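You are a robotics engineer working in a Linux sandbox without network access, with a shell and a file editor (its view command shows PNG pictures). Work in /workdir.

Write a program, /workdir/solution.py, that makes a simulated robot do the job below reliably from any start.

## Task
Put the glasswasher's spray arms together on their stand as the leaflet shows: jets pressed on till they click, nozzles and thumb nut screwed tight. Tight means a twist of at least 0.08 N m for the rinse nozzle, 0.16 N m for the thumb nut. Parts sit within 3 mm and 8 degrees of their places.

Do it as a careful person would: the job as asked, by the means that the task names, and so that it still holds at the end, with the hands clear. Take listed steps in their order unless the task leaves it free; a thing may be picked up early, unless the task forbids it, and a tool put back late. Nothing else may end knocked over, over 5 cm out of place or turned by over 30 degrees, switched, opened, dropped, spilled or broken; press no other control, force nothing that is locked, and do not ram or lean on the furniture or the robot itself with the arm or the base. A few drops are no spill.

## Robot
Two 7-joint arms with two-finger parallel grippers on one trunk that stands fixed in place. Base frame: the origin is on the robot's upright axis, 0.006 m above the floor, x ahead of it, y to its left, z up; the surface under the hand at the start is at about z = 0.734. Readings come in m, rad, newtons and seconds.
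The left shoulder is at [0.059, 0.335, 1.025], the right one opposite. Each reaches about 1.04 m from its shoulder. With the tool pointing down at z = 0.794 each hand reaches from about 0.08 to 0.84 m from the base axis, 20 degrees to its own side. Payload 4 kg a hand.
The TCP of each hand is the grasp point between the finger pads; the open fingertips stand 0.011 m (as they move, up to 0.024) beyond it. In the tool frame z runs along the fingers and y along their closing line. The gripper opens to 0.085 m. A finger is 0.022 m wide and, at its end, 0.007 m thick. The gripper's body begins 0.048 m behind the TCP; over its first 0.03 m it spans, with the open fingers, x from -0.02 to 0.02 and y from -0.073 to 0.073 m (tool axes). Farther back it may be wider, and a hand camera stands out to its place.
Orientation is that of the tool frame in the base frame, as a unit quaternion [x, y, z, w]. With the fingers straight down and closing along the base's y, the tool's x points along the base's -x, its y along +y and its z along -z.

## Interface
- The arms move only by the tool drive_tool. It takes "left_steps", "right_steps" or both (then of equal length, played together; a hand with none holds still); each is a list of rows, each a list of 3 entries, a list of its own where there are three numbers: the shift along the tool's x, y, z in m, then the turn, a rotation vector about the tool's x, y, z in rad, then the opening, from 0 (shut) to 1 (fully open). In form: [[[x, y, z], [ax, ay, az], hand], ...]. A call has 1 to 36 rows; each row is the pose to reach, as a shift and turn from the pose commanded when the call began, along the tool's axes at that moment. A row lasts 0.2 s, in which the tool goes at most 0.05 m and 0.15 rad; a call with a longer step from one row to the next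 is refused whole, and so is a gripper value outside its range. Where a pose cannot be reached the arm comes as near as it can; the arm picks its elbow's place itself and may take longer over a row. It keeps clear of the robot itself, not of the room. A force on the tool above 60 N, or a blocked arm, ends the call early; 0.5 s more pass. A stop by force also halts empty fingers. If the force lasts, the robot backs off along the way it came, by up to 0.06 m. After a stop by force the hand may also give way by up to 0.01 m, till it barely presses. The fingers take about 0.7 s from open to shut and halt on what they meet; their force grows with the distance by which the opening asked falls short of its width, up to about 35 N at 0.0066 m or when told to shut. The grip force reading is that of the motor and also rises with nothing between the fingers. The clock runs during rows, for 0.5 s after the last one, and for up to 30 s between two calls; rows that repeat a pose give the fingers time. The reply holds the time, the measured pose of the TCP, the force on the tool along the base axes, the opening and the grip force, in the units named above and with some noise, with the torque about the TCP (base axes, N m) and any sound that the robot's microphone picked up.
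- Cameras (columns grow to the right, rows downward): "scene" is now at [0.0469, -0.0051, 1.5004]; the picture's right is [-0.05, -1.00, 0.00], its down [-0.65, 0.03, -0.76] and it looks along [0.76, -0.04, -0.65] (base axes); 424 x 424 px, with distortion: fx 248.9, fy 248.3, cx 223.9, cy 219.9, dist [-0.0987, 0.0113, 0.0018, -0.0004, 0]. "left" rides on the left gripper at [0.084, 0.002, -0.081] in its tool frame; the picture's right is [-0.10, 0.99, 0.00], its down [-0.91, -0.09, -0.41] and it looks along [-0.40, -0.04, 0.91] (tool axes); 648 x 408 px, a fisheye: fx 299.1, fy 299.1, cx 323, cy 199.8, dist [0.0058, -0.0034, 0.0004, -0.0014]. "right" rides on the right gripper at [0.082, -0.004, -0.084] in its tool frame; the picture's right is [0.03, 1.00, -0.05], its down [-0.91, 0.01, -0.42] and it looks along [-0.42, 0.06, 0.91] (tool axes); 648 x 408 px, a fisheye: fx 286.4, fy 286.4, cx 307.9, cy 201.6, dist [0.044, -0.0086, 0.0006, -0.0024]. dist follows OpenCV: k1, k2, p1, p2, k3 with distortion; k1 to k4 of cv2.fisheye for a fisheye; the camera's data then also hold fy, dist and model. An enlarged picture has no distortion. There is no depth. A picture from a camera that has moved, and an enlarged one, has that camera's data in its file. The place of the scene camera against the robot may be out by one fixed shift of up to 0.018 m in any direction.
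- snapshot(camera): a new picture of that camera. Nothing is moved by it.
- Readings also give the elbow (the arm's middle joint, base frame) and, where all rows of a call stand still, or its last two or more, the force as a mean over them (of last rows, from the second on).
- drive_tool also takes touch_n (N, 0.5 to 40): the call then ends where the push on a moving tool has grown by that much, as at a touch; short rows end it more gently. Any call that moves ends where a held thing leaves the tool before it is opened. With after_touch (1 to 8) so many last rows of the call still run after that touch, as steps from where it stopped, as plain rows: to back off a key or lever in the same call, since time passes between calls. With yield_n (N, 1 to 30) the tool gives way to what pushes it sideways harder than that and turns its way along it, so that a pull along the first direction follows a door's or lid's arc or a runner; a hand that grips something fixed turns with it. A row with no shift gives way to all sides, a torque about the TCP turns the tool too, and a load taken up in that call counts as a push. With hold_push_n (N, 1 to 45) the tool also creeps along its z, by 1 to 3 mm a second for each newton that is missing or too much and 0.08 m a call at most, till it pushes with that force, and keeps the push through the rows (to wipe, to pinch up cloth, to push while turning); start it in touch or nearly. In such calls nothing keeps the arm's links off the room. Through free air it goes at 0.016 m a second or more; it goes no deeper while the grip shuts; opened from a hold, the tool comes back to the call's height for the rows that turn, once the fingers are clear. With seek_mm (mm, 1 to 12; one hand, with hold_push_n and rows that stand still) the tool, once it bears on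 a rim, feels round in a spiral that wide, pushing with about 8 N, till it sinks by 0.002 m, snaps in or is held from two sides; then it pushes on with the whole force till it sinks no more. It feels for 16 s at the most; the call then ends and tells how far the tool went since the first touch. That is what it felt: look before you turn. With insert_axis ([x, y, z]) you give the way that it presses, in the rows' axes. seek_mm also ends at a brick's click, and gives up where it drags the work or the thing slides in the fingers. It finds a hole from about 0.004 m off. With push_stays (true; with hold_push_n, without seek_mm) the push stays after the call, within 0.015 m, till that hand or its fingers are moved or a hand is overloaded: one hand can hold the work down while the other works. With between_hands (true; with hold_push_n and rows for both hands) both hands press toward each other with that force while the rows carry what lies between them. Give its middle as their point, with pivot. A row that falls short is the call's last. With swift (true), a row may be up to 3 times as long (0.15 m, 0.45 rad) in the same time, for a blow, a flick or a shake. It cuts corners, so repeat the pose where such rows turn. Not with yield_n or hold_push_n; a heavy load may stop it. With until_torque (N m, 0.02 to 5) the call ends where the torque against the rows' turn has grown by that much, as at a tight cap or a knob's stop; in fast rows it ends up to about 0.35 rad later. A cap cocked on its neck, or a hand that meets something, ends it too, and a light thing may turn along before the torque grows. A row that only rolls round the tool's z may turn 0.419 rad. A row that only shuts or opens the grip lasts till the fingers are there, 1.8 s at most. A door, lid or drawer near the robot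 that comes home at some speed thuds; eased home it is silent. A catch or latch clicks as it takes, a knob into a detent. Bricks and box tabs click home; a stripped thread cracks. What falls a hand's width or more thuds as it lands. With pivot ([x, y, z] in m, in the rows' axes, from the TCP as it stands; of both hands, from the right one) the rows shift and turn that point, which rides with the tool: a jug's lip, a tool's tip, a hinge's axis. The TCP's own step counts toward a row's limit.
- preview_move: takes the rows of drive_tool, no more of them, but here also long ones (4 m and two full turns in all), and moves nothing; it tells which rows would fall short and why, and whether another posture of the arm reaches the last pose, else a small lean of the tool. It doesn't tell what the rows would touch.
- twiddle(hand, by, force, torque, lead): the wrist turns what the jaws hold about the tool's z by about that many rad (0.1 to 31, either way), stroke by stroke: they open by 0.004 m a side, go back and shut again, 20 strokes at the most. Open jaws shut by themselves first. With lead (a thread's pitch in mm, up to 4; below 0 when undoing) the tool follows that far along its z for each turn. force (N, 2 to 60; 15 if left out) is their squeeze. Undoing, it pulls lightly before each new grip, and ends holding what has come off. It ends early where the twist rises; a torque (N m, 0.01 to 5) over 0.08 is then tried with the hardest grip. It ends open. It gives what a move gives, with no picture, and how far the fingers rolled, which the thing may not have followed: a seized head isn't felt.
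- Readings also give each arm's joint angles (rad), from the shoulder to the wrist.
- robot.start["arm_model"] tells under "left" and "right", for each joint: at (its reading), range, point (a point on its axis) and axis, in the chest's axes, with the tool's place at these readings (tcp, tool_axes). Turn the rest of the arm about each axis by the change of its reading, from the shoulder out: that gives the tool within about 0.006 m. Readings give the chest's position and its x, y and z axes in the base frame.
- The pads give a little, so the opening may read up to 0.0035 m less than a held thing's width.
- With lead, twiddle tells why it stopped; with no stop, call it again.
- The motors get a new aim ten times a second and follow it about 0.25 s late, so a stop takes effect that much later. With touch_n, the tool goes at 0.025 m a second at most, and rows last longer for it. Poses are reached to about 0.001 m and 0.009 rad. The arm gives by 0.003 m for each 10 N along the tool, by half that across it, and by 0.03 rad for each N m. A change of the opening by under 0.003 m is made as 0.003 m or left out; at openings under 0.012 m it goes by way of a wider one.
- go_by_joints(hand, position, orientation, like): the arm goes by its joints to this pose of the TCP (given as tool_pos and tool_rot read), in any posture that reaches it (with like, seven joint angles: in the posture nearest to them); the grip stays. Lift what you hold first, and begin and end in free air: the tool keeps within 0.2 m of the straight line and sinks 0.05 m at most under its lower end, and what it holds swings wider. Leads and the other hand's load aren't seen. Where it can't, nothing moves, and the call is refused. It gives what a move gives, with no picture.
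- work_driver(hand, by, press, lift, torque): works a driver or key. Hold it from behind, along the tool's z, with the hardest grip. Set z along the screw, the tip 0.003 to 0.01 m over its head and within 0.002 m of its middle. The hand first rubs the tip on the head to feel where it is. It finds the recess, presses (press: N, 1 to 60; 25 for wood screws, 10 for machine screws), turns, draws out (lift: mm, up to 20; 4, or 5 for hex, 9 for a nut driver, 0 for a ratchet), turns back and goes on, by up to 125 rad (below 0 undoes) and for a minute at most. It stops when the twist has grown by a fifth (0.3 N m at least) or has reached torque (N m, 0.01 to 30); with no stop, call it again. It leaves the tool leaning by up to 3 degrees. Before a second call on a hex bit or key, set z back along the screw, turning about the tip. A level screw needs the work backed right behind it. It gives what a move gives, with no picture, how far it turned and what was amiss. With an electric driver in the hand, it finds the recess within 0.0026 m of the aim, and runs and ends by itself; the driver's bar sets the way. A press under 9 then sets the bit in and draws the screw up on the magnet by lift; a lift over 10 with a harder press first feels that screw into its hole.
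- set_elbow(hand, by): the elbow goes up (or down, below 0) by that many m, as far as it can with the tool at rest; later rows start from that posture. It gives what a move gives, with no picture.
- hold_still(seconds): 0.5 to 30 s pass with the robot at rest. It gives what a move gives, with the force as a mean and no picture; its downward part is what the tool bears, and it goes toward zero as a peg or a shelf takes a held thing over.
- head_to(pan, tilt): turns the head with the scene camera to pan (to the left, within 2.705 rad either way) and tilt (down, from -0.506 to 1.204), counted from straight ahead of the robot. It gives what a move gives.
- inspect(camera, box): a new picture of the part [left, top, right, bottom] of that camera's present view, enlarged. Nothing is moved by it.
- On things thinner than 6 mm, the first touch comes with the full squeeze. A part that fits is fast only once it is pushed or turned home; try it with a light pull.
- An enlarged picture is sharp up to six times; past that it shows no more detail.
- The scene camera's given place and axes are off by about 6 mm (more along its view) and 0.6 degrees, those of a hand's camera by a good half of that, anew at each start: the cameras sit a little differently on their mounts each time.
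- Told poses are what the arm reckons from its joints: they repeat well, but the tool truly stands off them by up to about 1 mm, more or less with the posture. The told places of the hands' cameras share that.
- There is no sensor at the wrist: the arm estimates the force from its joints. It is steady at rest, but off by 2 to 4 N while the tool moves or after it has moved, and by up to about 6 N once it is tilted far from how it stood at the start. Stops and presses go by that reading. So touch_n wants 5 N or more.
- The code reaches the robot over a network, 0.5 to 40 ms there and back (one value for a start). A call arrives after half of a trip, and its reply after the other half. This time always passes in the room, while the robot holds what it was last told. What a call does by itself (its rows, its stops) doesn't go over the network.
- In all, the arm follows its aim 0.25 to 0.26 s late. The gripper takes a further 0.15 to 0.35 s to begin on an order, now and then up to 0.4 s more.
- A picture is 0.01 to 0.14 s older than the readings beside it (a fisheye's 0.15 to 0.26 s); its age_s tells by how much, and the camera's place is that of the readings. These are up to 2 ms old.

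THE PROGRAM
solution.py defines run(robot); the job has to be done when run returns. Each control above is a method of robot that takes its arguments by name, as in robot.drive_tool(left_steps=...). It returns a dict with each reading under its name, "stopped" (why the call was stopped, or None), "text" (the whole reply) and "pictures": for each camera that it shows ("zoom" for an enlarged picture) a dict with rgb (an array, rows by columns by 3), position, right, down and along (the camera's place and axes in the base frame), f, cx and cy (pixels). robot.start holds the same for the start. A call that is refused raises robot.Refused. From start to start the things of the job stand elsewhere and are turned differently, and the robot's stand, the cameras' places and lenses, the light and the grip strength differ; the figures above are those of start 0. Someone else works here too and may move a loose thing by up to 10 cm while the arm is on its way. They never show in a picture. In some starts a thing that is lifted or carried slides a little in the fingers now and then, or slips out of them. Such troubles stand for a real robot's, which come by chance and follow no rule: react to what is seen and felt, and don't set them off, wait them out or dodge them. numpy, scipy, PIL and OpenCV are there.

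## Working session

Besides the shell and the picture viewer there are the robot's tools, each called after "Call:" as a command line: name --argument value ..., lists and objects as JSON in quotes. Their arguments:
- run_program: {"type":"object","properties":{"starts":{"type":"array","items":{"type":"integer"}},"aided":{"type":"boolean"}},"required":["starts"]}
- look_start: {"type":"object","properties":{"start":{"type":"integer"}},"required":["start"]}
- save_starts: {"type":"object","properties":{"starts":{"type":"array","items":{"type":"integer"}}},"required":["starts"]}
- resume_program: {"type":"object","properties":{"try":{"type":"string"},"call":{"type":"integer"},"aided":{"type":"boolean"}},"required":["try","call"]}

Start 0 reads:
t: 0.0
left_tool_pos: [0.5136, 0.179, 1.0279]
left_tool_rot: [0.0, 1.0, -0.001, 0.001]
left_contact_force: [0.0, 0.0, 0.0]
left_ft_torque: [0.0, 0.0, 0.0]
left_finger_gap: 0.0853
left_gripper_force: 0.0
left_joint angles: [-0.122, 0.518, -0.735, 1.363, 0.346, 1.386, 2.532]
left_elbow: [0.263, 0.3619, 1.3921]
right_tool_pos: [0.4833, -0.2475, 1.0081]
right_tool_rot: [0.0, 1.0, 0.0, 0.0]
right_contact_force: [0.0, 0.0, 0.0]
right_ft_torque: [0.0, 0.0, 0.0]
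right_finger_gap: 0.0853
right_gripper_force: 0.0
right_joint angles: [-0.332, 0.431, -0.768, 1.566, 0.309, 1.271, 2.66]
right_elbow: [0.2201, -0.3931, 1.4089]
chest position: [-0.0001, -0.0001, 1.0247]
chest axes: [[1.0, -0.0005, 0.0], [0.0005, 1.0, 0.0], [0.0, 0.0, 1.0]]
head pan, tilt: [-0.049, 0.702]
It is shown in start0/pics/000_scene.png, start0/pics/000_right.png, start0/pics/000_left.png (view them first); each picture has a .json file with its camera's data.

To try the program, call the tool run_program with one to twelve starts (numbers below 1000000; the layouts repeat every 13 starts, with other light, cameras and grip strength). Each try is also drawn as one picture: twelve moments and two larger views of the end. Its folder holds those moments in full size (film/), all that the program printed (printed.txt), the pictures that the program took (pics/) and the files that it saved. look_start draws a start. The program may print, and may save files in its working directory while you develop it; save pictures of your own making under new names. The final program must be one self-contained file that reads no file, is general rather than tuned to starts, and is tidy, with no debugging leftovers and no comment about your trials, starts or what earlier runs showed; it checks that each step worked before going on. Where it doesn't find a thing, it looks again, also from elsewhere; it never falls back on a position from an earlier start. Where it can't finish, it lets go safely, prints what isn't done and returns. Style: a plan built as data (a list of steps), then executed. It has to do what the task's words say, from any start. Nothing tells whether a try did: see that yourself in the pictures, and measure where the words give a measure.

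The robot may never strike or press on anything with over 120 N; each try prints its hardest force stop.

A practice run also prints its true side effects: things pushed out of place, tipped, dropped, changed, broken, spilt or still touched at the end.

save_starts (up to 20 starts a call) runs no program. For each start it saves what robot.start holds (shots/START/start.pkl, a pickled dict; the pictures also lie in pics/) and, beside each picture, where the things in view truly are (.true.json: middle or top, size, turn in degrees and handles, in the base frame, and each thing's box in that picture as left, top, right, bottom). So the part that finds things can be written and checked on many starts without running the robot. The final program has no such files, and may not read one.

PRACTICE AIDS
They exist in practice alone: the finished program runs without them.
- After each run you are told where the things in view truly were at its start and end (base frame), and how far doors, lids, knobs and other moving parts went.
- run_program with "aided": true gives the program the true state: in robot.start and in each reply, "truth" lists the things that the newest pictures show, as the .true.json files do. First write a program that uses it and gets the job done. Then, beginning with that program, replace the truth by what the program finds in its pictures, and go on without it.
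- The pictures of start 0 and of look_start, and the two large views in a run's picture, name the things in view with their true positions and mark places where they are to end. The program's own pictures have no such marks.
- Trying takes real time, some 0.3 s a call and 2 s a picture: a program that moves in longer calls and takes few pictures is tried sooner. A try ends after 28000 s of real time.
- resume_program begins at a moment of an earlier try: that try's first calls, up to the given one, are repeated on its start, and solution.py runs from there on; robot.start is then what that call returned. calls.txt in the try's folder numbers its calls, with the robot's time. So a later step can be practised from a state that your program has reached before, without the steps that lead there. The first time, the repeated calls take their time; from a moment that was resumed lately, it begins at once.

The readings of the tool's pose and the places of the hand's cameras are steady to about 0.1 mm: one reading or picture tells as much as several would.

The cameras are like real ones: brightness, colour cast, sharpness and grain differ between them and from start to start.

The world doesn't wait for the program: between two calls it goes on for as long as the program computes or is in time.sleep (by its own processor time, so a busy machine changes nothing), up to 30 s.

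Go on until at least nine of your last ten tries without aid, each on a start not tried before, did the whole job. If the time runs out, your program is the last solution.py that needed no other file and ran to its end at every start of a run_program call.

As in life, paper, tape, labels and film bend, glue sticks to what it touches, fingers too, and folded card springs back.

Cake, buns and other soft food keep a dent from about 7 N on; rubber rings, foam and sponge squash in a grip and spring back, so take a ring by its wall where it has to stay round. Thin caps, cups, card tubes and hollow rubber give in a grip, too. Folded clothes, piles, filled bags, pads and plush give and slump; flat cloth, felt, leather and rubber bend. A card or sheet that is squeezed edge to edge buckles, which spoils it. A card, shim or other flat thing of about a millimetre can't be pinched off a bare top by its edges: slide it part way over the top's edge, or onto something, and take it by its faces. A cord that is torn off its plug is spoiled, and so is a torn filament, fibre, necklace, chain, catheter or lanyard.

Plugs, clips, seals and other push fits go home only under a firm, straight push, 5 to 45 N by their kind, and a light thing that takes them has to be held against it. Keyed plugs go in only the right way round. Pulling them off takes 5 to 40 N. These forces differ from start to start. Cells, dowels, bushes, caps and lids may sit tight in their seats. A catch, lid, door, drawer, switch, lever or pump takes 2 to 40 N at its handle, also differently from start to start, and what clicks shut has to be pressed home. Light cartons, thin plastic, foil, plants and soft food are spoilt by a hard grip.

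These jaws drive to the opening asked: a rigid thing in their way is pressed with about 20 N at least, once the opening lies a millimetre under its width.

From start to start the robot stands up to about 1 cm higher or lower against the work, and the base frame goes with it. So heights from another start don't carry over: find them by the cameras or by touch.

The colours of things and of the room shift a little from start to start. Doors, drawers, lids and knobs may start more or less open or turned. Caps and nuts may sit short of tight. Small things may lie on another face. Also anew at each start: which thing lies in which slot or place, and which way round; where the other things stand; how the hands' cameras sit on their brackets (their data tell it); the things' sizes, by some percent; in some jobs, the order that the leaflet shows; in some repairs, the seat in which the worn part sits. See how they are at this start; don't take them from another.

```bash
cd /workdir; ls -laR . | head -50; cat start0/pics/*.json; nproc; free -g; python3 -c "import cv2, scipy, numpy; print(cv2.__version__, scipy.__version__, numpy.__version__)"; pip list 2>/dev/null
```

```text
.:
total 16
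drwxr-xr-x  4 agent agent 4096 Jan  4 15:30 .
drwxr-xr-x 22 root  root  4096 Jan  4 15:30 ..
drwxr-xr-x  2 agent agent 4096 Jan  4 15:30 pics
drwxr-xr-x  3 agent agent 4096 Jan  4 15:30 start0

./pics:
total 8
drwxr-xr-x 2 agent agent 4096 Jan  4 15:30 .
drwxr-xr-x 4 agent agent 4096 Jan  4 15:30 ..

./start0:
total 12
drwxr-xr-x 3 agent agent 4096 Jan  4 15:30 .
drwxr-xr-x 4 agent agent 4096 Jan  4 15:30 ..
drwxr-xr-x 2 agent agent 4096 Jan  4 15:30 pics

./start0/pics:
total 1044
drwxr-xr-x 2 agent agent   4096 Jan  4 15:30 .
drwxr-xr-x 3 agent agent   4096 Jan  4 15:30 ..
-rw-r--r-- 1 agent agent    276 Jan  1  1970 000_left.json
-rw-r--r-- 1 agent agent 413722 Jan  1  1970 000_left.png
-rw-r--r-- 1 agent agent    270 Jan  1  1970 000_right.json
-rw-r--r-- 1 agent agent 357214 Jan  1  1970 000_right.png
-rw-r--r-- 1 agent agent    278 Jan  1  1970 000_scene.json
-rw-r--r-- 1 agent agent 268176 Jan  1  1970 000_scene.png
{"position": [0.4296, 0.1802, 1.1095], "right": [0.1021, 0.9948, -0.0028], "down": [0.9087, -0.0922, 0.407], "along": [0.4046, -0.0442, -0.9135], "f": 299.1, "cx": 323.0, "cy": 199.8, "fy": 299.1, "dist": [0.0058, -0.0034, 0.0004, -0.0014], "model": "fisheye", "age_s": 0.249}{"position": [0.401, -0.2519, 1.092], "right": [-0.0302, 0.9982, 0.0523], "down": [0.9084, 0.0056, 0.418], "along": [0.417, 0.0603, -0.9069], "f": 286.4, "cx": 307.9, "cy": 201.6, "fy": 286.4, "dist": [0.044, -0.0086, 0.0006, -0.0024], "model": "fisheye", "age_s": 0.17}{"position": [0.0469, -0.0051, 1.5004], "right": [-0.0499, -0.9988, 0.0], "down": [-0.645, 0.0322, -0.7635], "along": [0.7625, -0.0381, -0.6458], "f": 248.9, "cx": 223.9, "cy": 219.9, "fy": 248.3, "dist": [-0.0987, 0.0113, 0.0018, -0.0004, 0], "model": "radial", "age_s": 0.024}2
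               total        used        free      shared  buff/cache   available
Mem:               3           0           3           0           0           3
Swap:              0           0           0
4.12.0 1.16.1 2.3.5
```

View /workdir/start0/pics/000_scene.png

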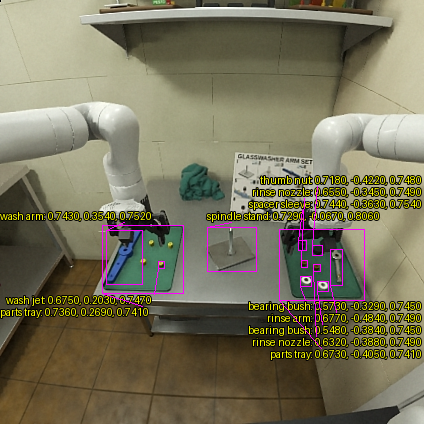

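View /workdir/start0/pics/000_right.png

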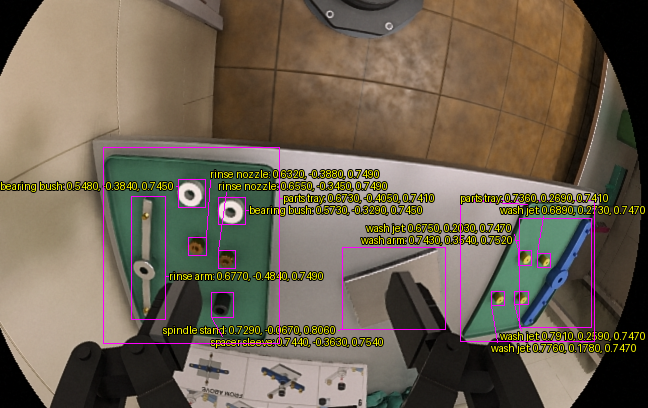

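View /workdir/start0/pics/000_left.png

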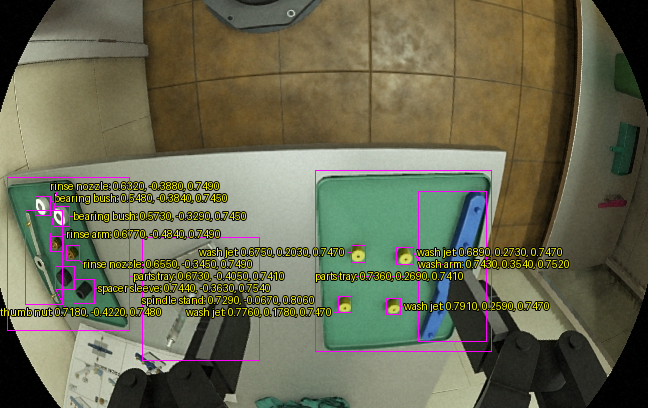

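Call:
save_starts --starts '[0,1,2,3,4,5,6,7,8,9,10,11,12]'

```text
shots/0: start.pkl, pics/000_scene.true.json, pics/000_right.true.json, pics/000_left.true.json
shots/1: start.pkl, pics/000_scene.true.json, pics/000_right.true.json, pics/000_left.true.json
shots/2: start.pkl, pics/000_scene.true.json, pics/000_right.true.json, pics/000_left.true.json
shots/3: start.pkl, pics/000_scene.true.json, pics/000_right.true.json, pics/000_left.true.json
shots/4: start.pkl, pics/000_scene.true.json, pics/000_right.true.json, pics/000_left.true.json
shots/5: start.pkl, pics/000_scene.true.json, pics/000_right.true.json, pics/000_left.true.json
shots/6: start.pkl, pics/000_scene.true.json, pics/000_right.true.json, pics/000_left.true.json
shots/7: start.pkl, pics/000_scene.true.json, pics/000_right.true.json, pics/000_left.true.json
shots/8: start.pkl, pics/000_scene.true.json, pics/000_right.true.json, pics/000_left.true.json
shots/9: start.pkl, pics/000_scene.true.json, pics/000_right.true.json, pics/000_left.true.json
shots/10: start.pkl, pics/000_scene.true.json, pics/000_right.true.json, pics/000_left.true.json
shots/11: start.pkl, pics/000_scene.true.json, pics/000_right.true.json, pics/000_left.true.json
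shots/12: start.pkl, pics/000_scene.true.json, pics/000_right.true.json, pics/000_left.true.json
```

```bash
cd /workdir; ls -R shots | head -40; cat shots/0/pics/*.true.json
```

```text
shots:
0
1
10
11
12
2
3
4
5
6
7
8
9

shots/0:
pics
start.pkl

shots/0/pics:
000_left.json
000_left.png
000_left.true.json
000_right.json
000_right.png
000_right.true.json
000_scene.json
000_scene.png
000_scene.true.json

shots/1:
pics
start.pkl

shots/1/pics:
000_left.json
000_left.png
000_left.true.json
000_right.json
000_right.png
{"time_s": 0.0, "things": [{"name": "spindle stand", "centre": [0.729, -0.067, 0.806], "size": [0.16, 0.128, 0.145], "yaw": -69.0, "tilt": 0, "foot_top_z": [0.734, 0.878], "box": [142, 237, 259, 360]}, {"name": "bearing bush", "centre": [0.573, -0.329, 0.745], "size": [0.034, 0.032, 0.015], "yaw": -89.0, "tilt": 0, "foot_top_z": [0.738, 0.752], "box": [53, 206, 69, 226]}, {"name": "wash arm", "centre": [0.743, 0.354, 0.752], "size": [0.298, 0.051, 0.029], "yaw": -10.0, "tilt": 0, "foot_top_z": [0.738, 0.766], "box": [418, 191, 486, 341]}, {"name": "spacer sleeve", "centre": [0.744, -0.363, 0.754], "size": [0.027, 0.025, 0.032], "yaw": 157.0, "tilt": 0, "foot_top_z": [0.738, 0.77], "box": [73, 279, 94, 303]}, {"name": "rinse arm", "centre": [0.677, -0.484, 0.749], "size": [0.251, 0.036, 0.023], "yaw": -16.0, "tilt": 0, "foot_top_z": [0.738, 0.761], "box": [25, 210, 62, 304]}, {"name": "bearing bush", "centre": [0.548, -0.384, 0.745], "size": [0.034, 0.032, 0.015], "yaw": 11.0, "tilt": 0, "foot_top_z": [0.738, 0.752], "box": [35, 196, 50, 215]}, {"name": "wash jet", "centre": [0.791, 0.259, 0.747], "size": [0.019, 0.019, 0.019], "yaw": 75.0, "tilt": 0, "foot_top_z": [0.738, 0.757], "box": [386, 298, 400, 314]}, {"name": "wash jet", "centre": [0.689, 0.273, 0.747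], "size": [0.019, 0.019, 0.019], "yaw": -137.0, "tilt": 0, "foot_top_z": [0.738, 0.757], "box": [396, 247, 413, 264]}, {"name": "wash jet", "centre": [0.675, 0.203, 0.747], "size": [0.019, 0.019, 0.019], "yaw": 87.0, "tilt": 0, "foot_top_z": [0.738, 0.757], "box": [351, 245, 365, 262]}, {"name": "wash jet", "centre": [0.776, 0.178, 0.747], "size": [0.019, 0.019, 0.019], "yaw": 176.0, "tilt": 0, "foot_top_z": [0.738, 0.757], "box": [338, 296, 351, 312]}, {"name": "rinse nozzle", "centre": [0.655, -0.345, 0.749], "size": [0.022, 0.022, 0.022], "yaw": 145.0, "tilt": 0, "foot_top_z": [0.738, 0.76], "box": [66, 245, 79, 260]}, {"name": "rinse nozzle", "centre": [0.632, -0.388, 0.749], "size": [0.022, 0.022, 0.022], "yaw": -6.0, "tilt": 0, "foot_top_z": [0.738, 0.76], "box": [50, 236, 63, 251]}, {"name": "thumb nut", "centre": [0.718, -0.422, 0.748], "size": [0.036, 0.036, 0.021], "yaw": -159.0, "tilt": 0, "foot_top_z": [0.738, 0.759], "box": [55, 266, 74, 289]}, {"name": "parts tray", "centre": [0.673, -0.405, 0.741], "size": [0.252, 0.345, 0.014], "yaw": -95.0, "tilt": 0, "foot_top_z": [0.733, 0.748], "box": [7, 177, 129, 330]}, {"name": "parts tray", "centre": [0.736, 0.269, 0.741], "size": [0.252, 0.345, 0.014], "yaw": -93.0, "tilt": 0, "foot_top_z": [0.733, 0.748], "box": [315, 170, 491, 351]}]}{"time_s": 0.0, "things": [{"name": "spindle stand", "centre": [0.729, -0.067, 0.806], "size": [0.16, 0.128, 0.145], "yaw": -69.0, "tilt": 0, "foot_top_z": [0.734, 0.878], "box": [342, 247, 445, 329]}, {"name": "bearing bush", "centre": [0.573, -0.329, 0.745], "size": [0.034, 0.032, 0.015], "yaw": -89.0, "tilt": 0, "foot_top_z": [0.738, 0.752], "box": [218, 197, 245, 224]}, {"name": "wash arm", "centre": [0.743, 0.354, 0.752], "size": [0.298, 0.051, 0.029], "yaw": -10.0, "tilt": 0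, "foot_top_z": [0.738, 0.766], "box": [519, 218, 591, 327]}, {"name": "spacer sleeve", "centre": [0.744, -0.363, 0.754], "size": [0.027, 0.025, 0.032], "yaw": 157.0, "tilt": 0, "foot_top_z": [0.738, 0.77], "box": [211, 292, 233, 317]}, {"name": "rinse arm", "centre": [0.677, -0.484, 0.749], "size": [0.251, 0.036, 0.023], "yaw": -16.0, "tilt": 0, "foot_top_z": [0.738, 0.761], "box": [131, 196, 165, 319]}, {"name": "bearing bush", "centre": [0.548, -0.384, 0.745], "size": [0.034, 0.032, 0.015], "yaw": 11.0, "tilt": 0, "foot_top_z": [0.738, 0.752], "box": [178, 179, 205, 207]}, {"name": "wash jet", "centre": [0.791, 0.259, 0.747], "size": [0.019, 0.019, 0.019], "yaw": 75.0, "tilt": 0, "foot_top_z": [0.738, 0.757], "box": [514, 291, 528, 304]}, {"name": "wash jet", "centre": [0.689, 0.273, 0.747], "size": [0.019, 0.019, 0.019], "yaw": -137.0, "tilt": 0, "foot_top_z": [0.738, 0.757], "box": [537, 253, 550, 267]}, {"name": "wash jet", "centre": [0.675, 0.203, 0.747], "size": [0.019, 0.019, 0.019], "yaw": 87.0, "tilt": 0, "foot_top_z": [0.738, 0.757], "box": [518, 250, 531, 265]}, {"name": "wash jet", "centre": [0.776, 0.178, 0.747], "size": [0.019, 0.019, 0.019], "yaw": 176.0, "tilt": 0, "foot_top_z": [0.738, 0.757], "box": [491, 291, 504, 305]}, {"name": "rinse nozzle", "centre": [0.655, -0.345, 0.749], "size": [0.022, 0.022, 0.022], "yaw": 145.0, "tilt": 0, "foot_top_z": [0.738, 0.76], "box": [218, 250, 235, 268]}, {"name": "rinse nozzle", "centre": [0.632, -0.388, 0.749], "size": [0.022, 0.022, 0.022], "yaw": -6.0, "tilt": 0, "foot_top_z": [0.738, 0.76], "box": [188, 237, 206, 255]}, {"name": "thumb nut", "centre": [0.718, -0.422, 0.748], "size": [0.036, 0.036, 0.021], "yaw": -159.0, "tilt": 0, "foot_top_z": [0.738, 0.759]}, {"name": "parts tray", "centre": [0.673, -0.405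, 0.741], "size": [0.252, 0.345, 0.014], "yaw": -95.0, "tilt": 0, "foot_top_z": [0.733, 0.748], "box": [103, 147, 279, 343]}, {"name": "parts tray", "centre": [0.736, 0.269, 0.741], "size": [0.252, 0.345, 0.014], "yaw": -93.0, "tilt": 0, "foot_top_z": [0.733, 0.748], "box": [460, 200, 594, 341]}]}{"time_s": 0.0, "things": [{"name": "spindle stand", "centre": [0.729, -0.067, 0.806], "size": [0.16, 0.128, 0.145], "yaw": -69.0, "tilt": 0, "foot_top_z": [0.734, 0.878], "box": [207, 227, 256, 271]}, {"name": "bearing bush", "centre": [0.573, -0.329, 0.745], "size": [0.034, 0.032, 0.015], "yaw": -89.0, "tilt": 0, "foot_top_z": [0.738, 0.752], "box": [300, 276, 311, 286]}, {"name": "wash arm", "centre": [0.743, 0.354, 0.752], "size": [0.298, 0.051, 0.029], "yaw": -10.0, "tilt": 0, "foot_top_z": [0.738, 0.766], "box": [106, 230, 142, 284]}, {"name": "spacer sleeve", "centre": [0.744, -0.363, 0.754], "size": [0.027, 0.025, 0.032], "yaw": 157.0, "tilt": 0, "foot_top_z": [0.738, 0.77], "box": [298, 240, 306, 250]}, {"name": "rinse arm", "centre": [0.677, -0.484, 0.749], "size": [0.251, 0.036, 0.023], "yaw": -16.0, "tilt": 0, "foot_top_z": [0.738, 0.761], "box": [330, 249, 342, 285]}, {"name": "bearing bush", "centre": [0.548, -0.384, 0.745], "size": [0.034, 0.032, 0.015], "yaw": 11.0, "tilt": 0, "foot_top_z": [0.738, 0.752], "box": [317, 281, 328, 291]}, {"name": "wash jet", "centre": [0.791, 0.259, 0.747], "size": [0.019, 0.019, 0.019], "yaw": 75.0, "tilt": 0, "foot_top_z": [0.738, 0.757]}, {"name": "wash jet", "centre": [0.689, 0.273, 0.747], "size": [0.019, 0.019, 0.019], "yaw": -137.0, "tilt": 0, "foot_top_z": [0.738, 0.757]}, {"name": "wash jet", "centre": [0.675, 0.203, 0.747], "size": [0.019, 0.019, 0.019], "yaw": 87.0, "tilt": 0, "foot_top_z": [0.738, 0.757], "box": [158, 261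, 164, 268]}, {"name": "wash jet", "centre": [0.776, 0.178, 0.747], "size": [0.019, 0.019, 0.019], "yaw": 176.0, "tilt": 0, "foot_top_z": [0.738, 0.757]}, {"name": "rinse nozzle", "centre": [0.655, -0.345, 0.749], "size": [0.022, 0.022, 0.022], "yaw": 145.0, "tilt": 0, "foot_top_z": [0.738, 0.76], "box": [301, 260, 307, 267]}, {"name": "rinse nozzle", "centre": [0.632, -0.388, 0.749], "size": [0.022, 0.022, 0.022], "yaw": -6.0, "tilt": 0, "foot_top_z": [0.738, 0.76], "box": [313, 264, 320, 271]}, {"name": "thumb nut", "centre": [0.718, -0.422, 0.748], "size": [0.036, 0.036, 0.021], "yaw": -159.0, "tilt": 0, "foot_top_z": [0.738, 0.759], "box": [312, 245, 322, 255]}, {"name": "parts tray", "centre": [0.673, -0.405, 0.741], "size": [0.252, 0.345, 0.014], "yaw": -95.0, "tilt": 0, "foot_top_z": [0.733, 0.748], "box": [279, 229, 364, 300]}, {"name": "parts tray", "centre": [0.736, 0.269, 0.741], "size": [0.252, 0.345, 0.014], "yaw": -93.0, "tilt": 0, "foot_top_z": [0.733, 0.748], "box": [102, 225, 183, 293]}]}
```

```bash
cd /workdir; mkdir -p tmp; cat > tmp/summ.py <<'E'
import json,glob,pickle,sys
import numpy as np
from PIL import Image
for s in range(13):
    seen={}
    for f in sorted(glob.glob(f'shots/{s}/pics/*.true.json')):
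        for t in json.load(open(f))['things']:
            seen[(t['name'],tuple(t['centre']))]=t
    d=pickle.load(open(f'shots/{s}/start.pkl','rb'))
    print('==',s,d['left_tool_pos'],d['right_tool_pos'])
    for k in sorted(seen):
        t=seen[k]; print('  ',t['name'],t['centre'],t['size'],t['yaw'],t['tilt'],t['foot_top_z'],{a:b for a,b in t.items() if a not in('name','centre','size','yaw','tilt','foot_top_z','box')} or '')
ims=[np.array(Image.open(f'shots/{s}/pics/000_scene.png').convert('RGB'))[120:330] for s in range(13)]
ims+= [ims[0]*0]*2
Image.fromarray(np.vstack([np.hstack(ims[i*3:i*3+3]) for i in range(5)])).save('tmp/scenes.png')
E
python3 tmp/summ.py > tmp/summ.txt; grep -E "==|stand|arm|tray" tmp/summ.txt; python3 - <<'E'
import pickle
d=pickle.load(open('/workdir/shots/0/start.pkl','rb'))
for k,v in d.items():
    if k!='pictures': print(k,v)
print({k:(v if k!='rgb' else v.shape) for k,v in d['pictures']['left'].items()})
E
```

```text
== 0 [0.5136, 0.179, 1.0279] [0.4833, -0.2475, 1.0081]
   parts tray [0.673, -0.405, 0.741] [0.252, 0.345, 0.014] -95.0 0 [0.733, 0.748] 
   parts tray [0.736, 0.269, 0.741] [0.252, 0.345, 0.014] -93.0 0 [0.733, 0.748] 
   rinse arm [0.677, -0.484, 0.749] [0.251, 0.036, 0.023] -16.0 0 [0.738, 0.761] 
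   spindle stand [0.729, -0.067, 0.806] [0.16, 0.128, 0.145] -69.0 0 [0.734, 0.878] 
   wash arm [0.743, 0.354, 0.752] [0.298, 0.051, 0.029] -10.0 0 [0.738, 0.766] 
== 1 [0.5131, 0.1761, 1.0158] [0.4584, -0.293, 1.0313]
   parts tray [0.68, -0.388, 0.756] [0.253, 0.303, 0.013] -84.0 0 [0.749, 0.762] 
   parts tray [0.694, 0.234, 0.756] [0.253, 0.303, 0.013] -94.0 0 [0.749, 0.762] 
   rinse arm [0.694, -0.472, 0.763] [0.218, 0.032, 0.02] -172.0 0 [0.753, 0.773] 
   spindle stand [0.724, -0.079, 0.812] [0.139, 0.111, 0.126] -85.0 0 [0.749, 0.875] 
   wash arm [0.679, 0.3, 0.765] [0.259, 0.044, 0.025] 169.0 0 [0.753, 0.778] 
== 2 [0.5101, 0.1867, 1.0497] [0.4784, -0.2577, 1.0534]
   parts tray [0.694, 0.22, 0.747] [0.284, 0.336, 0.014] -94.0 0 [0.74, 0.754] 
   parts tray [0.753, -0.29, 0.747] [0.284, 0.336, 0.014] -79.0 0 [0.74, 0.754] 
   rinse arm [0.757, -0.384, 0.755] [0.241, 0.035, 0.022] -162.0 0 [0.744, 0.766] 
   spindle stand [0.699, -0.029, 0.809] [0.153, 0.123, 0.139] -96.0 0 [0.74, 0.879] 
   wash arm [0.677, 0.295, 0.758] [0.286, 0.049, 0.028] -180.0 0 [0.744, 0.771] 
== 3 [0.5298, 0.1197, 0.9918] [0.5059, -0.3706, 0.9947]
   parts tray [0.688, -0.391, 0.753] [0.281, 0.334, 0.013] -88.0 0 [0.747, 0.76] 
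   parts tray [0.704, 0.187, 0.753] [0.281, 0.334, 0.013] -87.0 0 [0.747, 0.76] 
   rinse arm [0.685, -0.453, 0.762] [0.241, 0.035, 0.022] -163.0 0 [0.751, 0.773] 
   spindle stand [0.726, -0.132, 0.816] [0.153, 0.122, 0.139] -104.0 0 [0.747, 0.886] 
   wash arm [0.699, 0.249, 0.764] [0.286, 0.049, 0.028] -158.0 0 [0.751, 0.778] 
== 4 [0.4828, 0.2495, 1.0453] [0.4983, -0.2168, 1.0192]
   parts tray [0.672, 0.312, 0.737] [0.249, 0.338, 0.014] -81.0 0 [0.73, 0.744] 
   parts tray [0.719, -0.333, 0.737] [0.249, 0.338, 0.014] -92.0 0 [0.73, 0.744] 
   rinse arm [0.696, -0.418, 0.745] [0.225, 0.033, 0.021] -172.0 0 [0.734, 0.755] 
   spindle stand [0.687, -0.054, 0.795] [0.143, 0.114, 0.13] -105.0 0 [0.73, 0.86] 
   wash arm [0.651, 0.363, 0.747] [0.267, 0.045, 0.026] 168.0 0 [0.734, 0.76] 
== 5 [0.4502, 0.0917, 1.0659] [0.4584, -0.2922, 1.0816]
   parts tray [0.692, -0.314, 0.757] [0.274, 0.316, 0.014] -92.0 0 [0.749, 0.764] 
   rinse arm [0.671, -0.402, 0.764] [0.229, 0.033, 0.021] 179.0 0 [0.753, 0.775] 
   spindle stand [0.715, 0.01, 0.815] [0.145, 0.116, 0.132] -116.0 0 [0.749, 0.881] 
   wash arm [0.693, 0.401, 0.766] [0.271, 0.046, 0.026] -179.0 0 [0.753, 0.78] 
== 6 [0.5194, 0.1582, 1.0201] [0.4154, -0.1982, 1.0819]
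   parts tray [0.731, 0.22, 0.751] [0.276, 0.348, 0.013] -101.0 0 [0.744, 0.757] 
   rinse arm [0.703, -0.455, 0.759] [0.234, 0.034, 0.022] -17.0 0 [0.748, 0.77] 
   spindle stand [0.721, -0.096, 0.812] [0.149, 0.119, 0.135] -103.0 0 [0.744, 0.879] 
   wash arm [0.744, 0.321, 0.761] [0.278, 0.047, 0.027] 177.0 0 [0.748, 0.775] 
== 7 [0.4369, 0.1428, 1.0834] [0.5031, -0.3466, 0.9938]
   parts tray [0.684, 0.206, 0.748] [0.257, 0.301, 0.015] -71.0 0 [0.74, 0.755] 
   parts tray [0.711, -0.389, 0.748] [0.257, 0.301, 0.015] -87.0 0 [0.74, 0.755] 
   rinse arm [0.706, -0.442, 0.756] [0.253, 0.037, 0.024] -170.0 0 [0.745, 0.768] 
   spindle stand [0.725, -0.052, 0.813] [0.161, 0.129, 0.146] -127.0 0 [0.74, 0.886] 
   wash arm [0.654, 0.292, 0.759] [0.3, 0.051, 0.029] 14.0 0 [0.745, 0.774] 
== 8 [0.3762, -0.0053, 1.0254] [0.3418, -0.529, 1.0473]
   parts tray [0.375, -0.667, 0.756] [0.268, 0.315, 0.014] -125.0 0 [0.749, 0.763] 
   rinse arm [0.318, -0.724, 0.764] [0.23, 0.033, 0.021] 162.0 0 [0.753, 0.775] 
   spindle stand [0.632, -0.458, 0.816] [0.146, 0.117, 0.133] -121.0 0 [0.749, 0.882] 
   wash arm [0.834, -0.162, 0.766] [0.273, 0.046, 0.026] 146.0 0 [0.753, 0.779] 
== 9 [0.4518, -0.0789, 1.0626] [0.4661, -0.539, 1.0529]
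   glasswasher arm set leaflet [0.653, -0.775, 0.872] [0.42, 0.193, 0.265] -134.0 0 [0.739, 1.004] 
   parts tray [0.334, -0.679, 0.746] [0.277, 0.308, 0.014] -131.0 0 [0.739, 0.753] 
   rinse arm [0.277, -0.725, 0.754] [0.239, 0.035, 0.022] 141.0 0 [0.743, 0.765] 
   spindle stand [0.568, -0.441, 0.808] [0.152, 0.121, 0.138] -153.0 0 [0.739, 0.877] 
   wash arm [0.836, -0.176, 0.757] [0.283, 0.048, 0.027] 126.0 0 [0.743, 0.77] 
== 10 [0.3746, -0.0378, 1.0486] [0.3524, -0.5311, 1.0112]
   parts tray [0.381, -0.679, 0.751] [0.254, 0.312, 0.014] -122.0 0 [0.744, 0.758] 
   rinse arm [0.327, -0.739, 0.759] [0.23, 0.033, 0.021] 153.0 0 [0.748, 0.77] 
   spindle stand [0.606, -0.483, 0.811] [0.146, 0.117, 0.133] -96.0 0 [0.744, 0.877] 
   wash arm [0.854, -0.155, 0.761] [0.273, 0.046, 0.026] 166.0 0 [0.748, 0.775] 
== 11 [0.453, 0.0789, 1.0497] [0.4628, -0.2854, 1.0552]
   parts tray [0.635, -0.435, 0.751] [0.282, 0.311, 0.014] -86.0 0 [0.744, 0.757] 
   parts tray [0.711, 0.158, 0.751] [0.282, 0.311, 0.014] -93.0 0 [0.744, 0.757] 
   rinse arm [0.625, -0.508, 0.759] [0.233, 0.034, 0.022] -177.0 0 [0.748, 0.77] 
   spindle stand [0.707, -0.096, 0.811] [0.148, 0.119, 0.135] -95.0 0 [0.744, 0.879] 
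   wash arm [0.699, 0.233, 0.761] [0.277, 0.047, 0.027] -20.0 0 [0.748, 0.774] 
== 12 [0.3762, 0.0116, 1.0462] [0.4922, -0.3883, 1.0738]
   parts tray [0.663, -0.407, 0.743] [0.287, 0.34, 0.014] -103.0 0 [0.736, 0.75] 
   rinse arm [0.624, -0.499, 0.751] [0.236, 0.034, 0.022] -3.0 0 [0.74, 0.762] 
   spindle stand [0.72, -0.136, 0.804] [0.15, 0.12, 0.136] -116.0 0 [0.736, 0.872] 
   wash arm [0.7, 0.218, 0.754] [0.28, 0.047, 0.027] -167.0 0 [0.74, 0.767] 
stopped None
text t: 0.0
left_tool_pos: [0.5136, 0.179, 1.0279]
left_tool_rot: [0.0, 1.0, -0.001, 0.001]
left_contact_force: [0.0, 0.0, 0.0]
left_ft_torque: [0.0, 0.0, 0.0]
left_finger_gap: 0.0853
left_gripper_force: 0.0
left_joint angles: [-0.122, 0.518, -0.735, 1.363, 0.346, 1.386, 2.532]
left_elbow: [0.263, 0.3619, 1.3921]
right_tool_pos: [0.4833, -0.2475, 1.0081]
right_tool_rot: [0.0, 1.0, 0.0, 0.0]
right_contact_force: [0.0, 0.0, 0.0]
right_ft_torque: [0.0, 0.0, 0.0]
right_finger_gap: 0.0853
right_gripper_force: 0.0
right_joint angles: [-0.332, 0.431, -0.768, 1.566, 0.309, 1.271, 2.66]
right_elbow: [0.2201, -0.3931, 1.4089]
chest position: [-0.0001, -0.0001, 1.0247]
chest axes: [[1.0, -0.0005, 0.0], [0.0005, 1.0, 0.0], [0.0, 0.0, 1.0]]
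head pan, tilt: [-0.049, 0.702]
t 0.0
left_tool_pos [0.5136, 0.179, 1.0279]
left_tool_rot [0.0, 1.0, -0.001, 0.001]
left_contact_force [0.0, 0.0, 0.0]
left_ft_torque [0.0, 0.0, 0.0]
left_finger_gap 0.0853
left_gripper_force 0.0
left_joint angles [-0.122, 0.518, -0.735, 1.363, 0.346, 1.386, 2.532]
left_elbow [0.263, 0.3619, 1.3921]
right_tool_pos [0.4833, -0.2475, 1.0081]
right_tool_rot [0.0, 1.0, 0.0, 0.0]
right_contact_force [0.0, 0.0, 0.0]
right_ft_torque [0.0, 0.0, 0.0]
right_finger_gap 0.0853
right_gripper_force 0.0
right_joint angles [-0.332, 0.431, -0.768, 1.566, 0.309, 1.271, 2.66]
right_elbow [0.2201, -0.3931, 1.4089]
chest position [-0.0001, -0.0001, 1.0247]
chest axes [[1.0, -0.0005, 0.0], [0.0005, 1.0, 0.0], [0.0, 0.0, 1.0]]
head pan, tilt [-0.049, 0.702]
arm_model {'left': {'at': [-0.12165, 0.51889, -0.73513, 1.36363, 0.34505, 1.38597, 2.53212], 'range': [[-3.05433, 3.05433], [-2.19911, 2.19911], [-3.05433, 3.05433], [0.03491, 2.53073], [-3.05433, 3.05433], [-2.04204, 2.04204], [-3.05433, 3.05433]], 'point': [[0.06, 0.33, -0.1284], [0.0593, 0.3353, 0.0], [0.1621, 0.3543, 0.1827], [0.2626, 0.3618, 0.3675], [0.4276, 0.2394, 0.3319], [0.5129, 0.1797, 0.3126], [0.5132, 0.1793, 0.1452]], 'axis': [[0.0, 0.0, -1.0], [-0.1213, 0.9926, 0.0], [0.4922, 0.0602, 0.8684], [0.4881, 0.807, -0.3325], [0.8066, -0.5626, -0.1813], [0.5721, 0.8202, 0.0001], [0.0022, -0.0014, -1.0]], 'slides': [False, False, False, False, False, False, False], 'tcp': [0.5135, 0.1791, 0.0032], 'tool_axes': [[-1.0, -0.0005, -0.0022], [-0.0005, 1.0, -0.0014], [0.0022, -0.0014, -1.0]]}, 'right': {'at': [-0.33144, 0.4311, -0.76812, 1.56591, 0.30875, 1.2706, 2.65901], 'range': [[-3.05433, 3.05433], [-2.19911, 2.19911], [-3.05433, 3.05433], [0.03491, 2.53073], [-3.05433, 3.05433], [-2.04204, 2.04204], [-3.05433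, 3.05433]], 'point': [[0.06, -0.33, -0.1284], [0.0583, -0.3351, 0.0], [0.1393, -0.3697, 0.1911], [0.2201, -0.3927, 0.3841], [0.3941, -0.2946, 0.3243], [0.4836, -0.2474, 0.2929], [0.4835, -0.2473, 0.1254]], 'axis': [[0.0, 0.0, 1.0], [0.3254, 0.9456, 0.0], [-0.3951, 0.136, -0.9085], [-0.3629, 0.8855, 0.2904], [-0.8458, -0.4437, 0.2961], [-0.4645, 0.8856, 0.0001], [0.0004, 0.0001, 1.0]], 'slides': [False, False, False, False, False, False, False], 'tcp': [0.4834, -0.2473, -0.0166], 'tool_axes': [[-1.0, -0.0006, 0.0004], [-0.0006, 1.0, -0.0001], [-0.0004, -0.0001, -1.0]]}}
{'position': array([0.4296, 0.1802, 1.1095]), 'right': array([ 0.1021,  0.9948, -0.0028]), 'down': array([ 0.9087, -0.0922,  0.407 ]), 'along': array([ 0.4046, -0.0442, -0.9135]), 'f': 299.1, 'cx': 323.0, 'cy': 199.8, 'fy': 299.1, 'dist': array([ 0.0058, -0.0034,  0.0004, -0.0014]), 'model': 'fisheye', 'age_s': 0.249, 'rgb': (408, 648, 3)}
```

View /workdir/tmp/scenes.png

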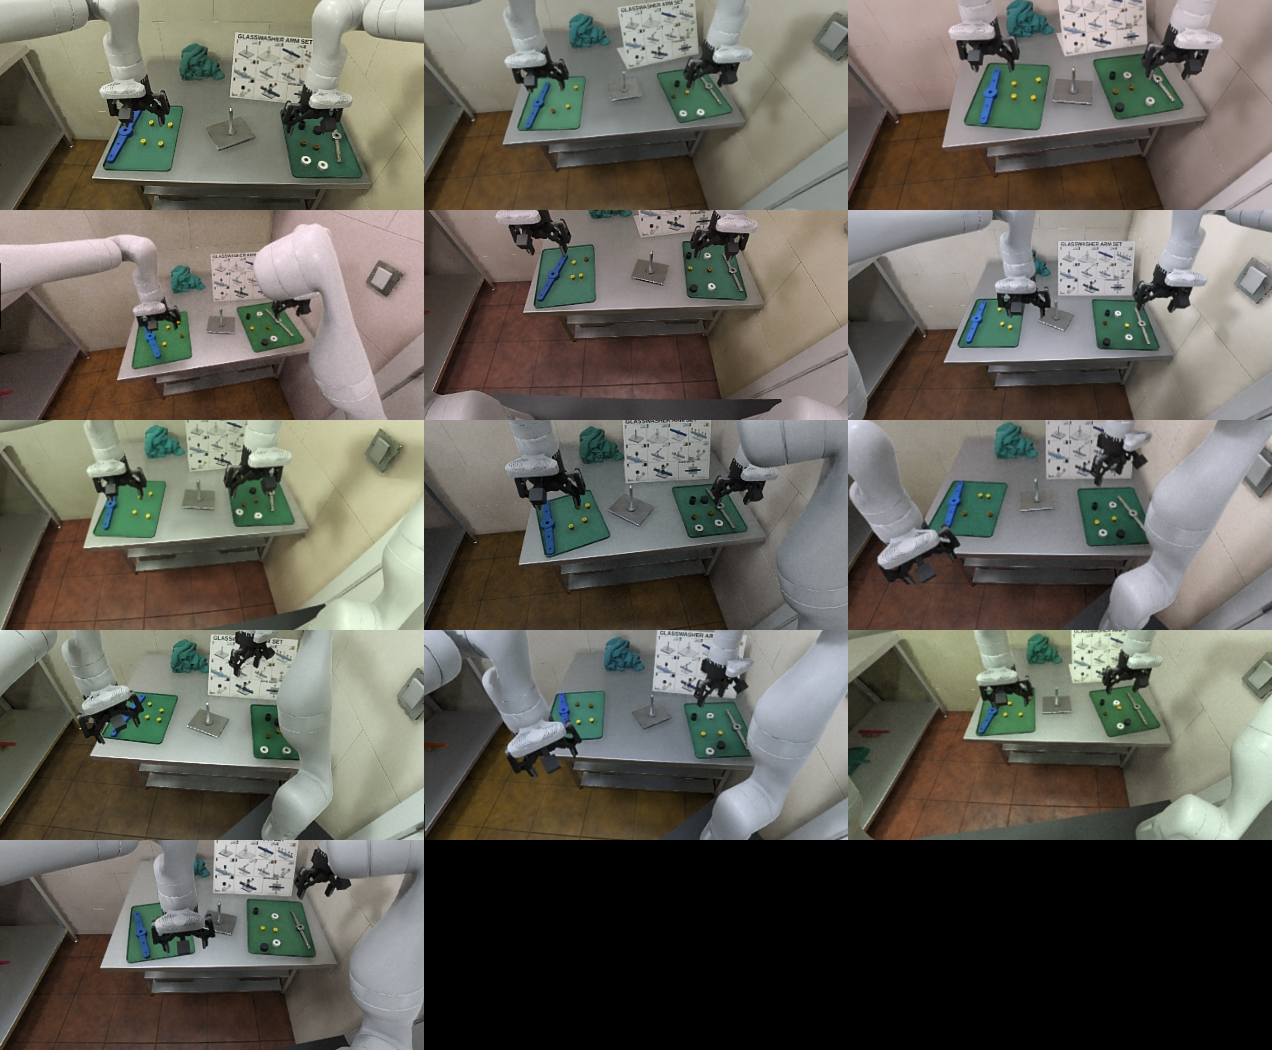

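```bash
cd /workdir; cat > solution.py <<'E'
import numpy as np
def run(robot):
    r=robot.inspect(camera="scene", box=[228,142,318,232])
    print(r['text']); print({k:(v if k!='rgb' else v.shape) for k,v in r['pictures']['zoom'].items()})
    r=robot.inspect(camera="scene", box=[230,150,275,195])
    print({k:(v if k!='rgb' else v.shape) for k,v in r['pictures']['zoom'].items()})
    r=robot.inspect(camera="scene", box=[200,215,265,280])
    r=robot.inspect(camera="left", box=[320,170,500,350])
    print({k:(v if k!='rgb' else v.shape) for k,v in r['pictures']['zoom'].items()})
    r=robot.inspect(camera="right", box=[110,160,270,330])
    print({k:(v if k!='rgb' else v.shape) for k,v in r['pictures']['zoom'].items()})
    r=robot.drive_tool(right_steps=[[[0.02,0,0],[0,0,0],1.0]])
    print(r['text']); print(r.keys(), r['pictures'].keys())
    print(r.get('truth'))
    r=robot.snapshot(camera='right')
    print(r['text']); print(r.keys(), r['pictures'].keys())
    print([a for a in dir(robot) if not a.startswith('_')])
E
```

```text
(no output)
```

Call:
run_program --starts '[0]' --aided true

```text
start 0: the program ran to its end; ended at 1 s after 7 calls; force stops 0; side effects: none; picture: runs/002_start0/film.png
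truly, at the start (base frame, m): spindle stand middle [0.729, -0.067, 0.806], turned -69.0 degrees; bearing bush middle [0.573, -0.329, 0.745], turned -89.0 degrees; wash arm middle [0.743, 0.354, 0.752], turned -10.0 degrees; spacer sleeve middle [0.744, -0.363, 0.754], turned 157.0 degrees; rinse arm middle [0.677, -0.484, 0.749], turned -16.0 degrees; bearing bush middle [0.548, -0.384, 0.745], turned 11.0 degrees; wash jet middle [0.791, 0.259, 0.747], turned 75.0 degrees; wash jet middle [0.689, 0.273, 0.747], turned -137.0 degrees; wash jet middle [0.675, 0.203, 0.747], turned 87.0 degrees; wash jet middle [0.776, 0.178, 0.747], turned 176.0 degrees; rinse nozzle middle [0.655, -0.345, 0.749], turned 145.0 degrees; rinse nozzle middle [0.632, -0.388, 0.749], turned -6.0 degrees; thumb nut middle [0.718, -0.422, 0.748], turned -159.0 degrees; parts tray middle [0.673, -0.405, 0.741], turned -95.0 degrees; parts tray middle [0.736, 0.269, 0.741], turned -93.0 degrees
truly, at the end (base frame, m): spindle stand middle [0.729, -0.067, 0.806], turned -69.0 degrees; bearing bush middle [0.573, -0.329, 0.745], turned -89.0 degrees; wash arm middle [0.743, 0.354, 0.752], turned -10.0 degrees; spacer sleeve middle [0.744, -0.363, 0.754], turned 157.0 degrees; rinse arm middle [0.677, -0.484, 0.749], turned -16.0 degrees; bearing bush middle [0.548, -0.384, 0.745], turned 11.0 degrees; wash jet middle [0.791, 0.259, 0.747], turned 75.0 degrees; wash jet middle [0.689, 0.273, 0.747], turned -137.0 degrees; wash jet middle [0.675, 0.203, 0.747], turned 87.0 degrees; wash jet middle [0.776, 0.178, 0.747], turned 176.0 degrees; rinse nozzle middle [0.655, -0.345, 0.749], turned 145.0 degrees; rinse nozzle middle [0.632, -0.388, 0.749], turned -6.0 degrees; thumb nut middle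 [0.718, -0.422, 0.748], turned -159.0 degrees; parts tray middle [0.673, -0.405, 0.741], turned -95.0 degrees; parts tray middle [0.736, 0.269, 0.741], turned -93.0 degrees
e', 'right_ft_torque', 'right_finger_gap', 'right_gripper_force', 'right_joint angles', 'right_elbow', "right joints allow a turn about the tool's z of", 'chest position', 'chest axes', 'head pan, tilt', 'truth', 'pictures']) dict_keys([])
[{'name': 'spindle stand', 'centre': [0.729, -0.067, 0.806], 'size': [0.16, 0.128, 0.145], 'yaw': -69.0, 'tilt': 0, 'foot_top_z': [0.734, 0.878]}, {'name': 'bearing bush', 'centre': [0.573, -0.329, 0.745], 'size': [0.034, 0.032, 0.015], 'yaw': -89.0, 'tilt': 0, 'foot_top_z': [0.738, 0.752]}, {'name': 'wash arm', 'centre': [0.743, 0.354, 0.752], 'size': [0.298, 0.051, 0.029], 'yaw': -10.0, 'tilt': 0, 'foot_top_z': [0.738, 0.766]}, {'name': 'spacer sleeve', 'centre': [0.744, -0.363, 0.754], 'size': [0.027, 0.025, 0.032], 'yaw': 157.0, 'tilt': 0, 'foot_top_z': [0.738, 0.77]}, {'name': 'rinse arm', 'centre': [0.677, -0.484, 0.749], 'size': [0.251, 0.036, 0.023], 'yaw': -16.0, 'tilt': 0, 'foot_top_z': [0.738, 0.761]}, {'name': 'bearing bush', 'centre': [0.548, -0.384, 0.745], 'size': [0.034, 0.032, 0.015], 'yaw': 11.0, 'tilt': 0, 'foot_top_z': [0.738, 0.752]}, {'name': 'wash jet', 'centre': [0.791, 0.259, 0.747], 'size': [0.019, 0.019, 0.019], 'yaw': 75.0, 'tilt': 0, 'foot_top_z': [0.738, 0.757]}, {'name': 'wash jet', 'centre': [0.689, 0.273, 0.747], 'size': [0.019, 0.019, 0.019], 'yaw': -137.0, 'tilt': 0, 'foot_top_z': [0.738, 0.757]}, {'name': 'wash jet', 'centre': [0.675, 0.203, 0.747], 'size': [0.019, 0.019, 0.019], 'yaw': 87.0, 'tilt': 0, 'foot_top_z': [0.738, 0.757]}, {'name': 'wash jet', 'centre': [0.776, 0.178, 0.747], 'size': [0.019, 0.019, 0.019], 'yaw': 176.0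, 'tilt': 0, 'foot_top_z': [0.738, 0.757]}, {'name': 'rinse nozzle', 'centre': [0.655, -0.345, 0.749], 'size': [0.022, 0.022, 0.022], 'yaw': 145.0, 'tilt': 0, 'foot_top_z': [0.738, 0.76]}, {'name': 'rinse nozzle', 'centre': [0.632, -0.388, 0.749], 'size': [0.022, 0.022, 0.022], 'yaw': -6.0, 'tilt': 0, 'foot_top_z': [0.738, 0.76]}, {'name': 'thumb nut', 'centre': [0.718, -0.422, 0.748], 'size': [0.036, 0.036, 0.021], 'yaw': -159.0, 'tilt': 0, 'foot_top_z': [0.738, 0.759]}, {'name': 'parts tray', 'centre': [0.673, -0.405, 0.741], 'size': [0.252, 0.345, 0.014], 'yaw': -95.0, 'tilt': 0, 'foot_top_z': [0.733, 0.748]}, {'name': 'parts tray', 'centre': [0.736, 0.269, 0.741], 'size': [0.252, 0.345, 0.014], 'yaw': -93.0, 'tilt': 0, 'foot_top_z': [0.733, 0.748]}]
taken
dict_keys(['stopped', 'text', 'taken', 'truth', 'pictures']) dict_keys(['right'])
['Refused', 'start']
```

```bash
cd /workdir; ls -R runs/002_start0 | head -50; cut -c1-700 runs/002_start0/printed.txt | head -60; cat runs/002_start0/calls.txt
```

```text
runs/002_start0:
calls.txt
film
film.png
pics
printed.txt
solution.py

runs/002_start0/film:
00_0s.png
01_0s.png
02_0s.png
03_0s.png
04_0s.png
05_0s.png
06_1s.png
07_1s.png
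08_1s.png
09_1s.png
10_1s.png
11_1s.png

runs/002_start0/pics:
000_left.json
000_left.png
000_right.json
000_right.png
000_scene.json
000_scene.png
001_zoom.json
001_zoom.png
002_zoom.json
002_zoom.png
003_zoom.json
003_zoom.png
004_zoom.json
004_zoom.png
005_zoom.json
005_zoom.png
007_right.json
007_right.png
4.58 times; it has an f, cx and cy of its own
{'position': array([ 0.047 , -0.0052,  1.5004]), 'right': array([-0.0496, -0.9988,  0.    ]), 'down': array([-0.645 ,  0.0321, -0.7635]), 'along': array([ 0.7625, -0.0379, -0.6458]), 'f': 1140.7, 'cx': -18.8, 'cy': 367.8, 'age_s': 0.054, 'rgb': (424, 424, 3)}
{'position': array([ 0.047 , -0.0052,  1.5004]), 'right': array([-0.0495, -0.9988,  0.    ]), 'down': array([-0.645 ,  0.032 , -0.7635]), 'along': array([ 0.7625, -0.0378, -0.6458]), 'f': 2291.5, 'cx': -54.6, 'cy': 654.2, 'age_s': 0.04, 'rgb': (424, 424, 3)}
{'position': array([0.4295, 0.1803, 1.1095]), 'right': array([ 0.1017,  0.9948, -0.0032]), 'down': array([ 0.9087, -0.0917,  0.4072]), 'along': array([ 0.4047, -0.0444, -0.9134]), 'f': 856.2, 'cx': 9.4, 'cy': 101.4, 'age_s': 0.239, 'rgb': (648, 648, 3)}
{'position': array([ 0.401 , -0.2517,  1.0921]), 'right': array([-0.0302,  0.9982,  0.0523]), 'down': array([0.9086, 0.0057, 0.4176]), 'along': array([ 0.4167,  0.0602, -0.9071]), 'f': 880.1, 'cx': 765.8, 'cy': 150.4, 'age_s': 0.18, 'rgb': (648, 648, 3)}
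t: 1.3
left_tool_pos: [0.5136, 0.1789, 1.0278]
left_tool_rot: [0.0, 1.0, -0.001, 0.001]
left_contact_force: [-0.3, 0.2, -0.7]
left_ft_torque: [-0.05, -0.06, 0.01]
left_finger_gap: 0.0853
left_gripper_force: 0.1
left_joint angles: [-0.12, 0.52, -0.735, 1.363, 0.346, 1.386, 2.532]
left_elbow: [0.263, 0.3619, 1.3921]
right_tool_pos: [0.4632, -0.2471, 1.0079]
right_tool_rot: [0.0, 1.0, 0.0, 0.0]
right_contact_force: [0.5, -1.7, -0.3]
right_ft_torque: [0.27, 0.13, -0.08]
right_finger_gap: 0.0853
right_gripper_force: 0.1
right_joint angles: [-0.358, 0.386, -0.784, 1.628, 0.284, 1.244, 2.662]
right_elbow: [0.2021, -0.3911, 1.4161]
right joints allow a turn about the tool's z of: [6.109, -1.222]
chest position: [-0.0001, -0.0001, 1.0247]
chest axes: [[1.0, 0.0, 0.0], [0.0, 1.0, 0.0], [0.0, 0.0, 1.0]]
head pan, tilt: [-0.049, 0.702]
dict_keys(['stopped', 'text', 't', 'left_tool_pos', 'left_tool_rot', 'left_contact_force', 'left_ft_torque', 'left_finger_gap', 'left_gripper_force', 'left_joint angles', 'left_elbow', 'right_tool_pos', 'right_tool_rot', 'right_contact_force', 'right_ft_torque', 'right_finger_gap', 'right_gripper_force', 'right_joint angles', 'right_elbow', "right joints allow a turn about the tool's z of", 'chest position', 'chest axes', 'head pan, tilt', 'truth', 'pictures']) dict_keys([])
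[{'name': 'spindle stand', 'centre': [0.729, -0.067, 0.806], 'size': [0.16, 0.128, 0.145], 'yaw': -69.0, 'tilt': 0, 'foot_top_z': [0.734, 0.878]}, {'name': 'bearing bush', 'centre': [0.573, -0.329, 0.745], 'size': [0.034, 0.032, 0.015], 'yaw': -89.0, 'tilt': 0, 'foot_top_z': [0.738, 0.752]}, {'name': 'wash arm', 'centre': [0.743, 0.354, 0.752], 'size': [0.298, 0.051, 0.029], 'yaw': -10.0, 'tilt': 0, 'foot_top_z': [0.738, 0.766]}, {'name': 'spacer sleeve', 'centre': [0.744, -0.363, 0.754], 'size': [0.027, 0.025, 0.032], 'yaw': 157.0, 'tilt': 0, 'foot_top_z': [0.738, 0.77]}, {'name': 'rinse arm', 'centre': [0.677, -0.484, 0.749], 'size': [0.251, 0.036, 0.023], 'yaw': -16.0, 'tilt': 0, 'foot_to
taken
dict_keys(['stopped', 'text', 'taken', 'truth', 'pictures']) dict_keys(['right'])
['Refused', 'start']
1 0.0 s inspect
2 0.1 s inspect
3 0.1 s inspect
4 0.1 s inspect
5 0.1 s inspect
6 1.3 s drive_tool
7 1.4 s snapshot
```

```bash
cd /workdir; python3 -c "
from PIL import Image
import numpy as np
p='runs/002_start0/pics/'
a=[np.array(Image.open(p+f'00{i}_zoom.png').convert('RGB').resize((848,848),Image.BICUBIC)) for i in (1,3)]
Image.fromarray(np.hstack(a)).save('tmp/a.png')
a=[np.array(Image.open(p+f'00{i}_zoom.png').convert('RGB')) for i in (4,5)]
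Image.fromarray(np.hstack(a)).save('tmp/b.png')
"
```

```text
(no output)
```

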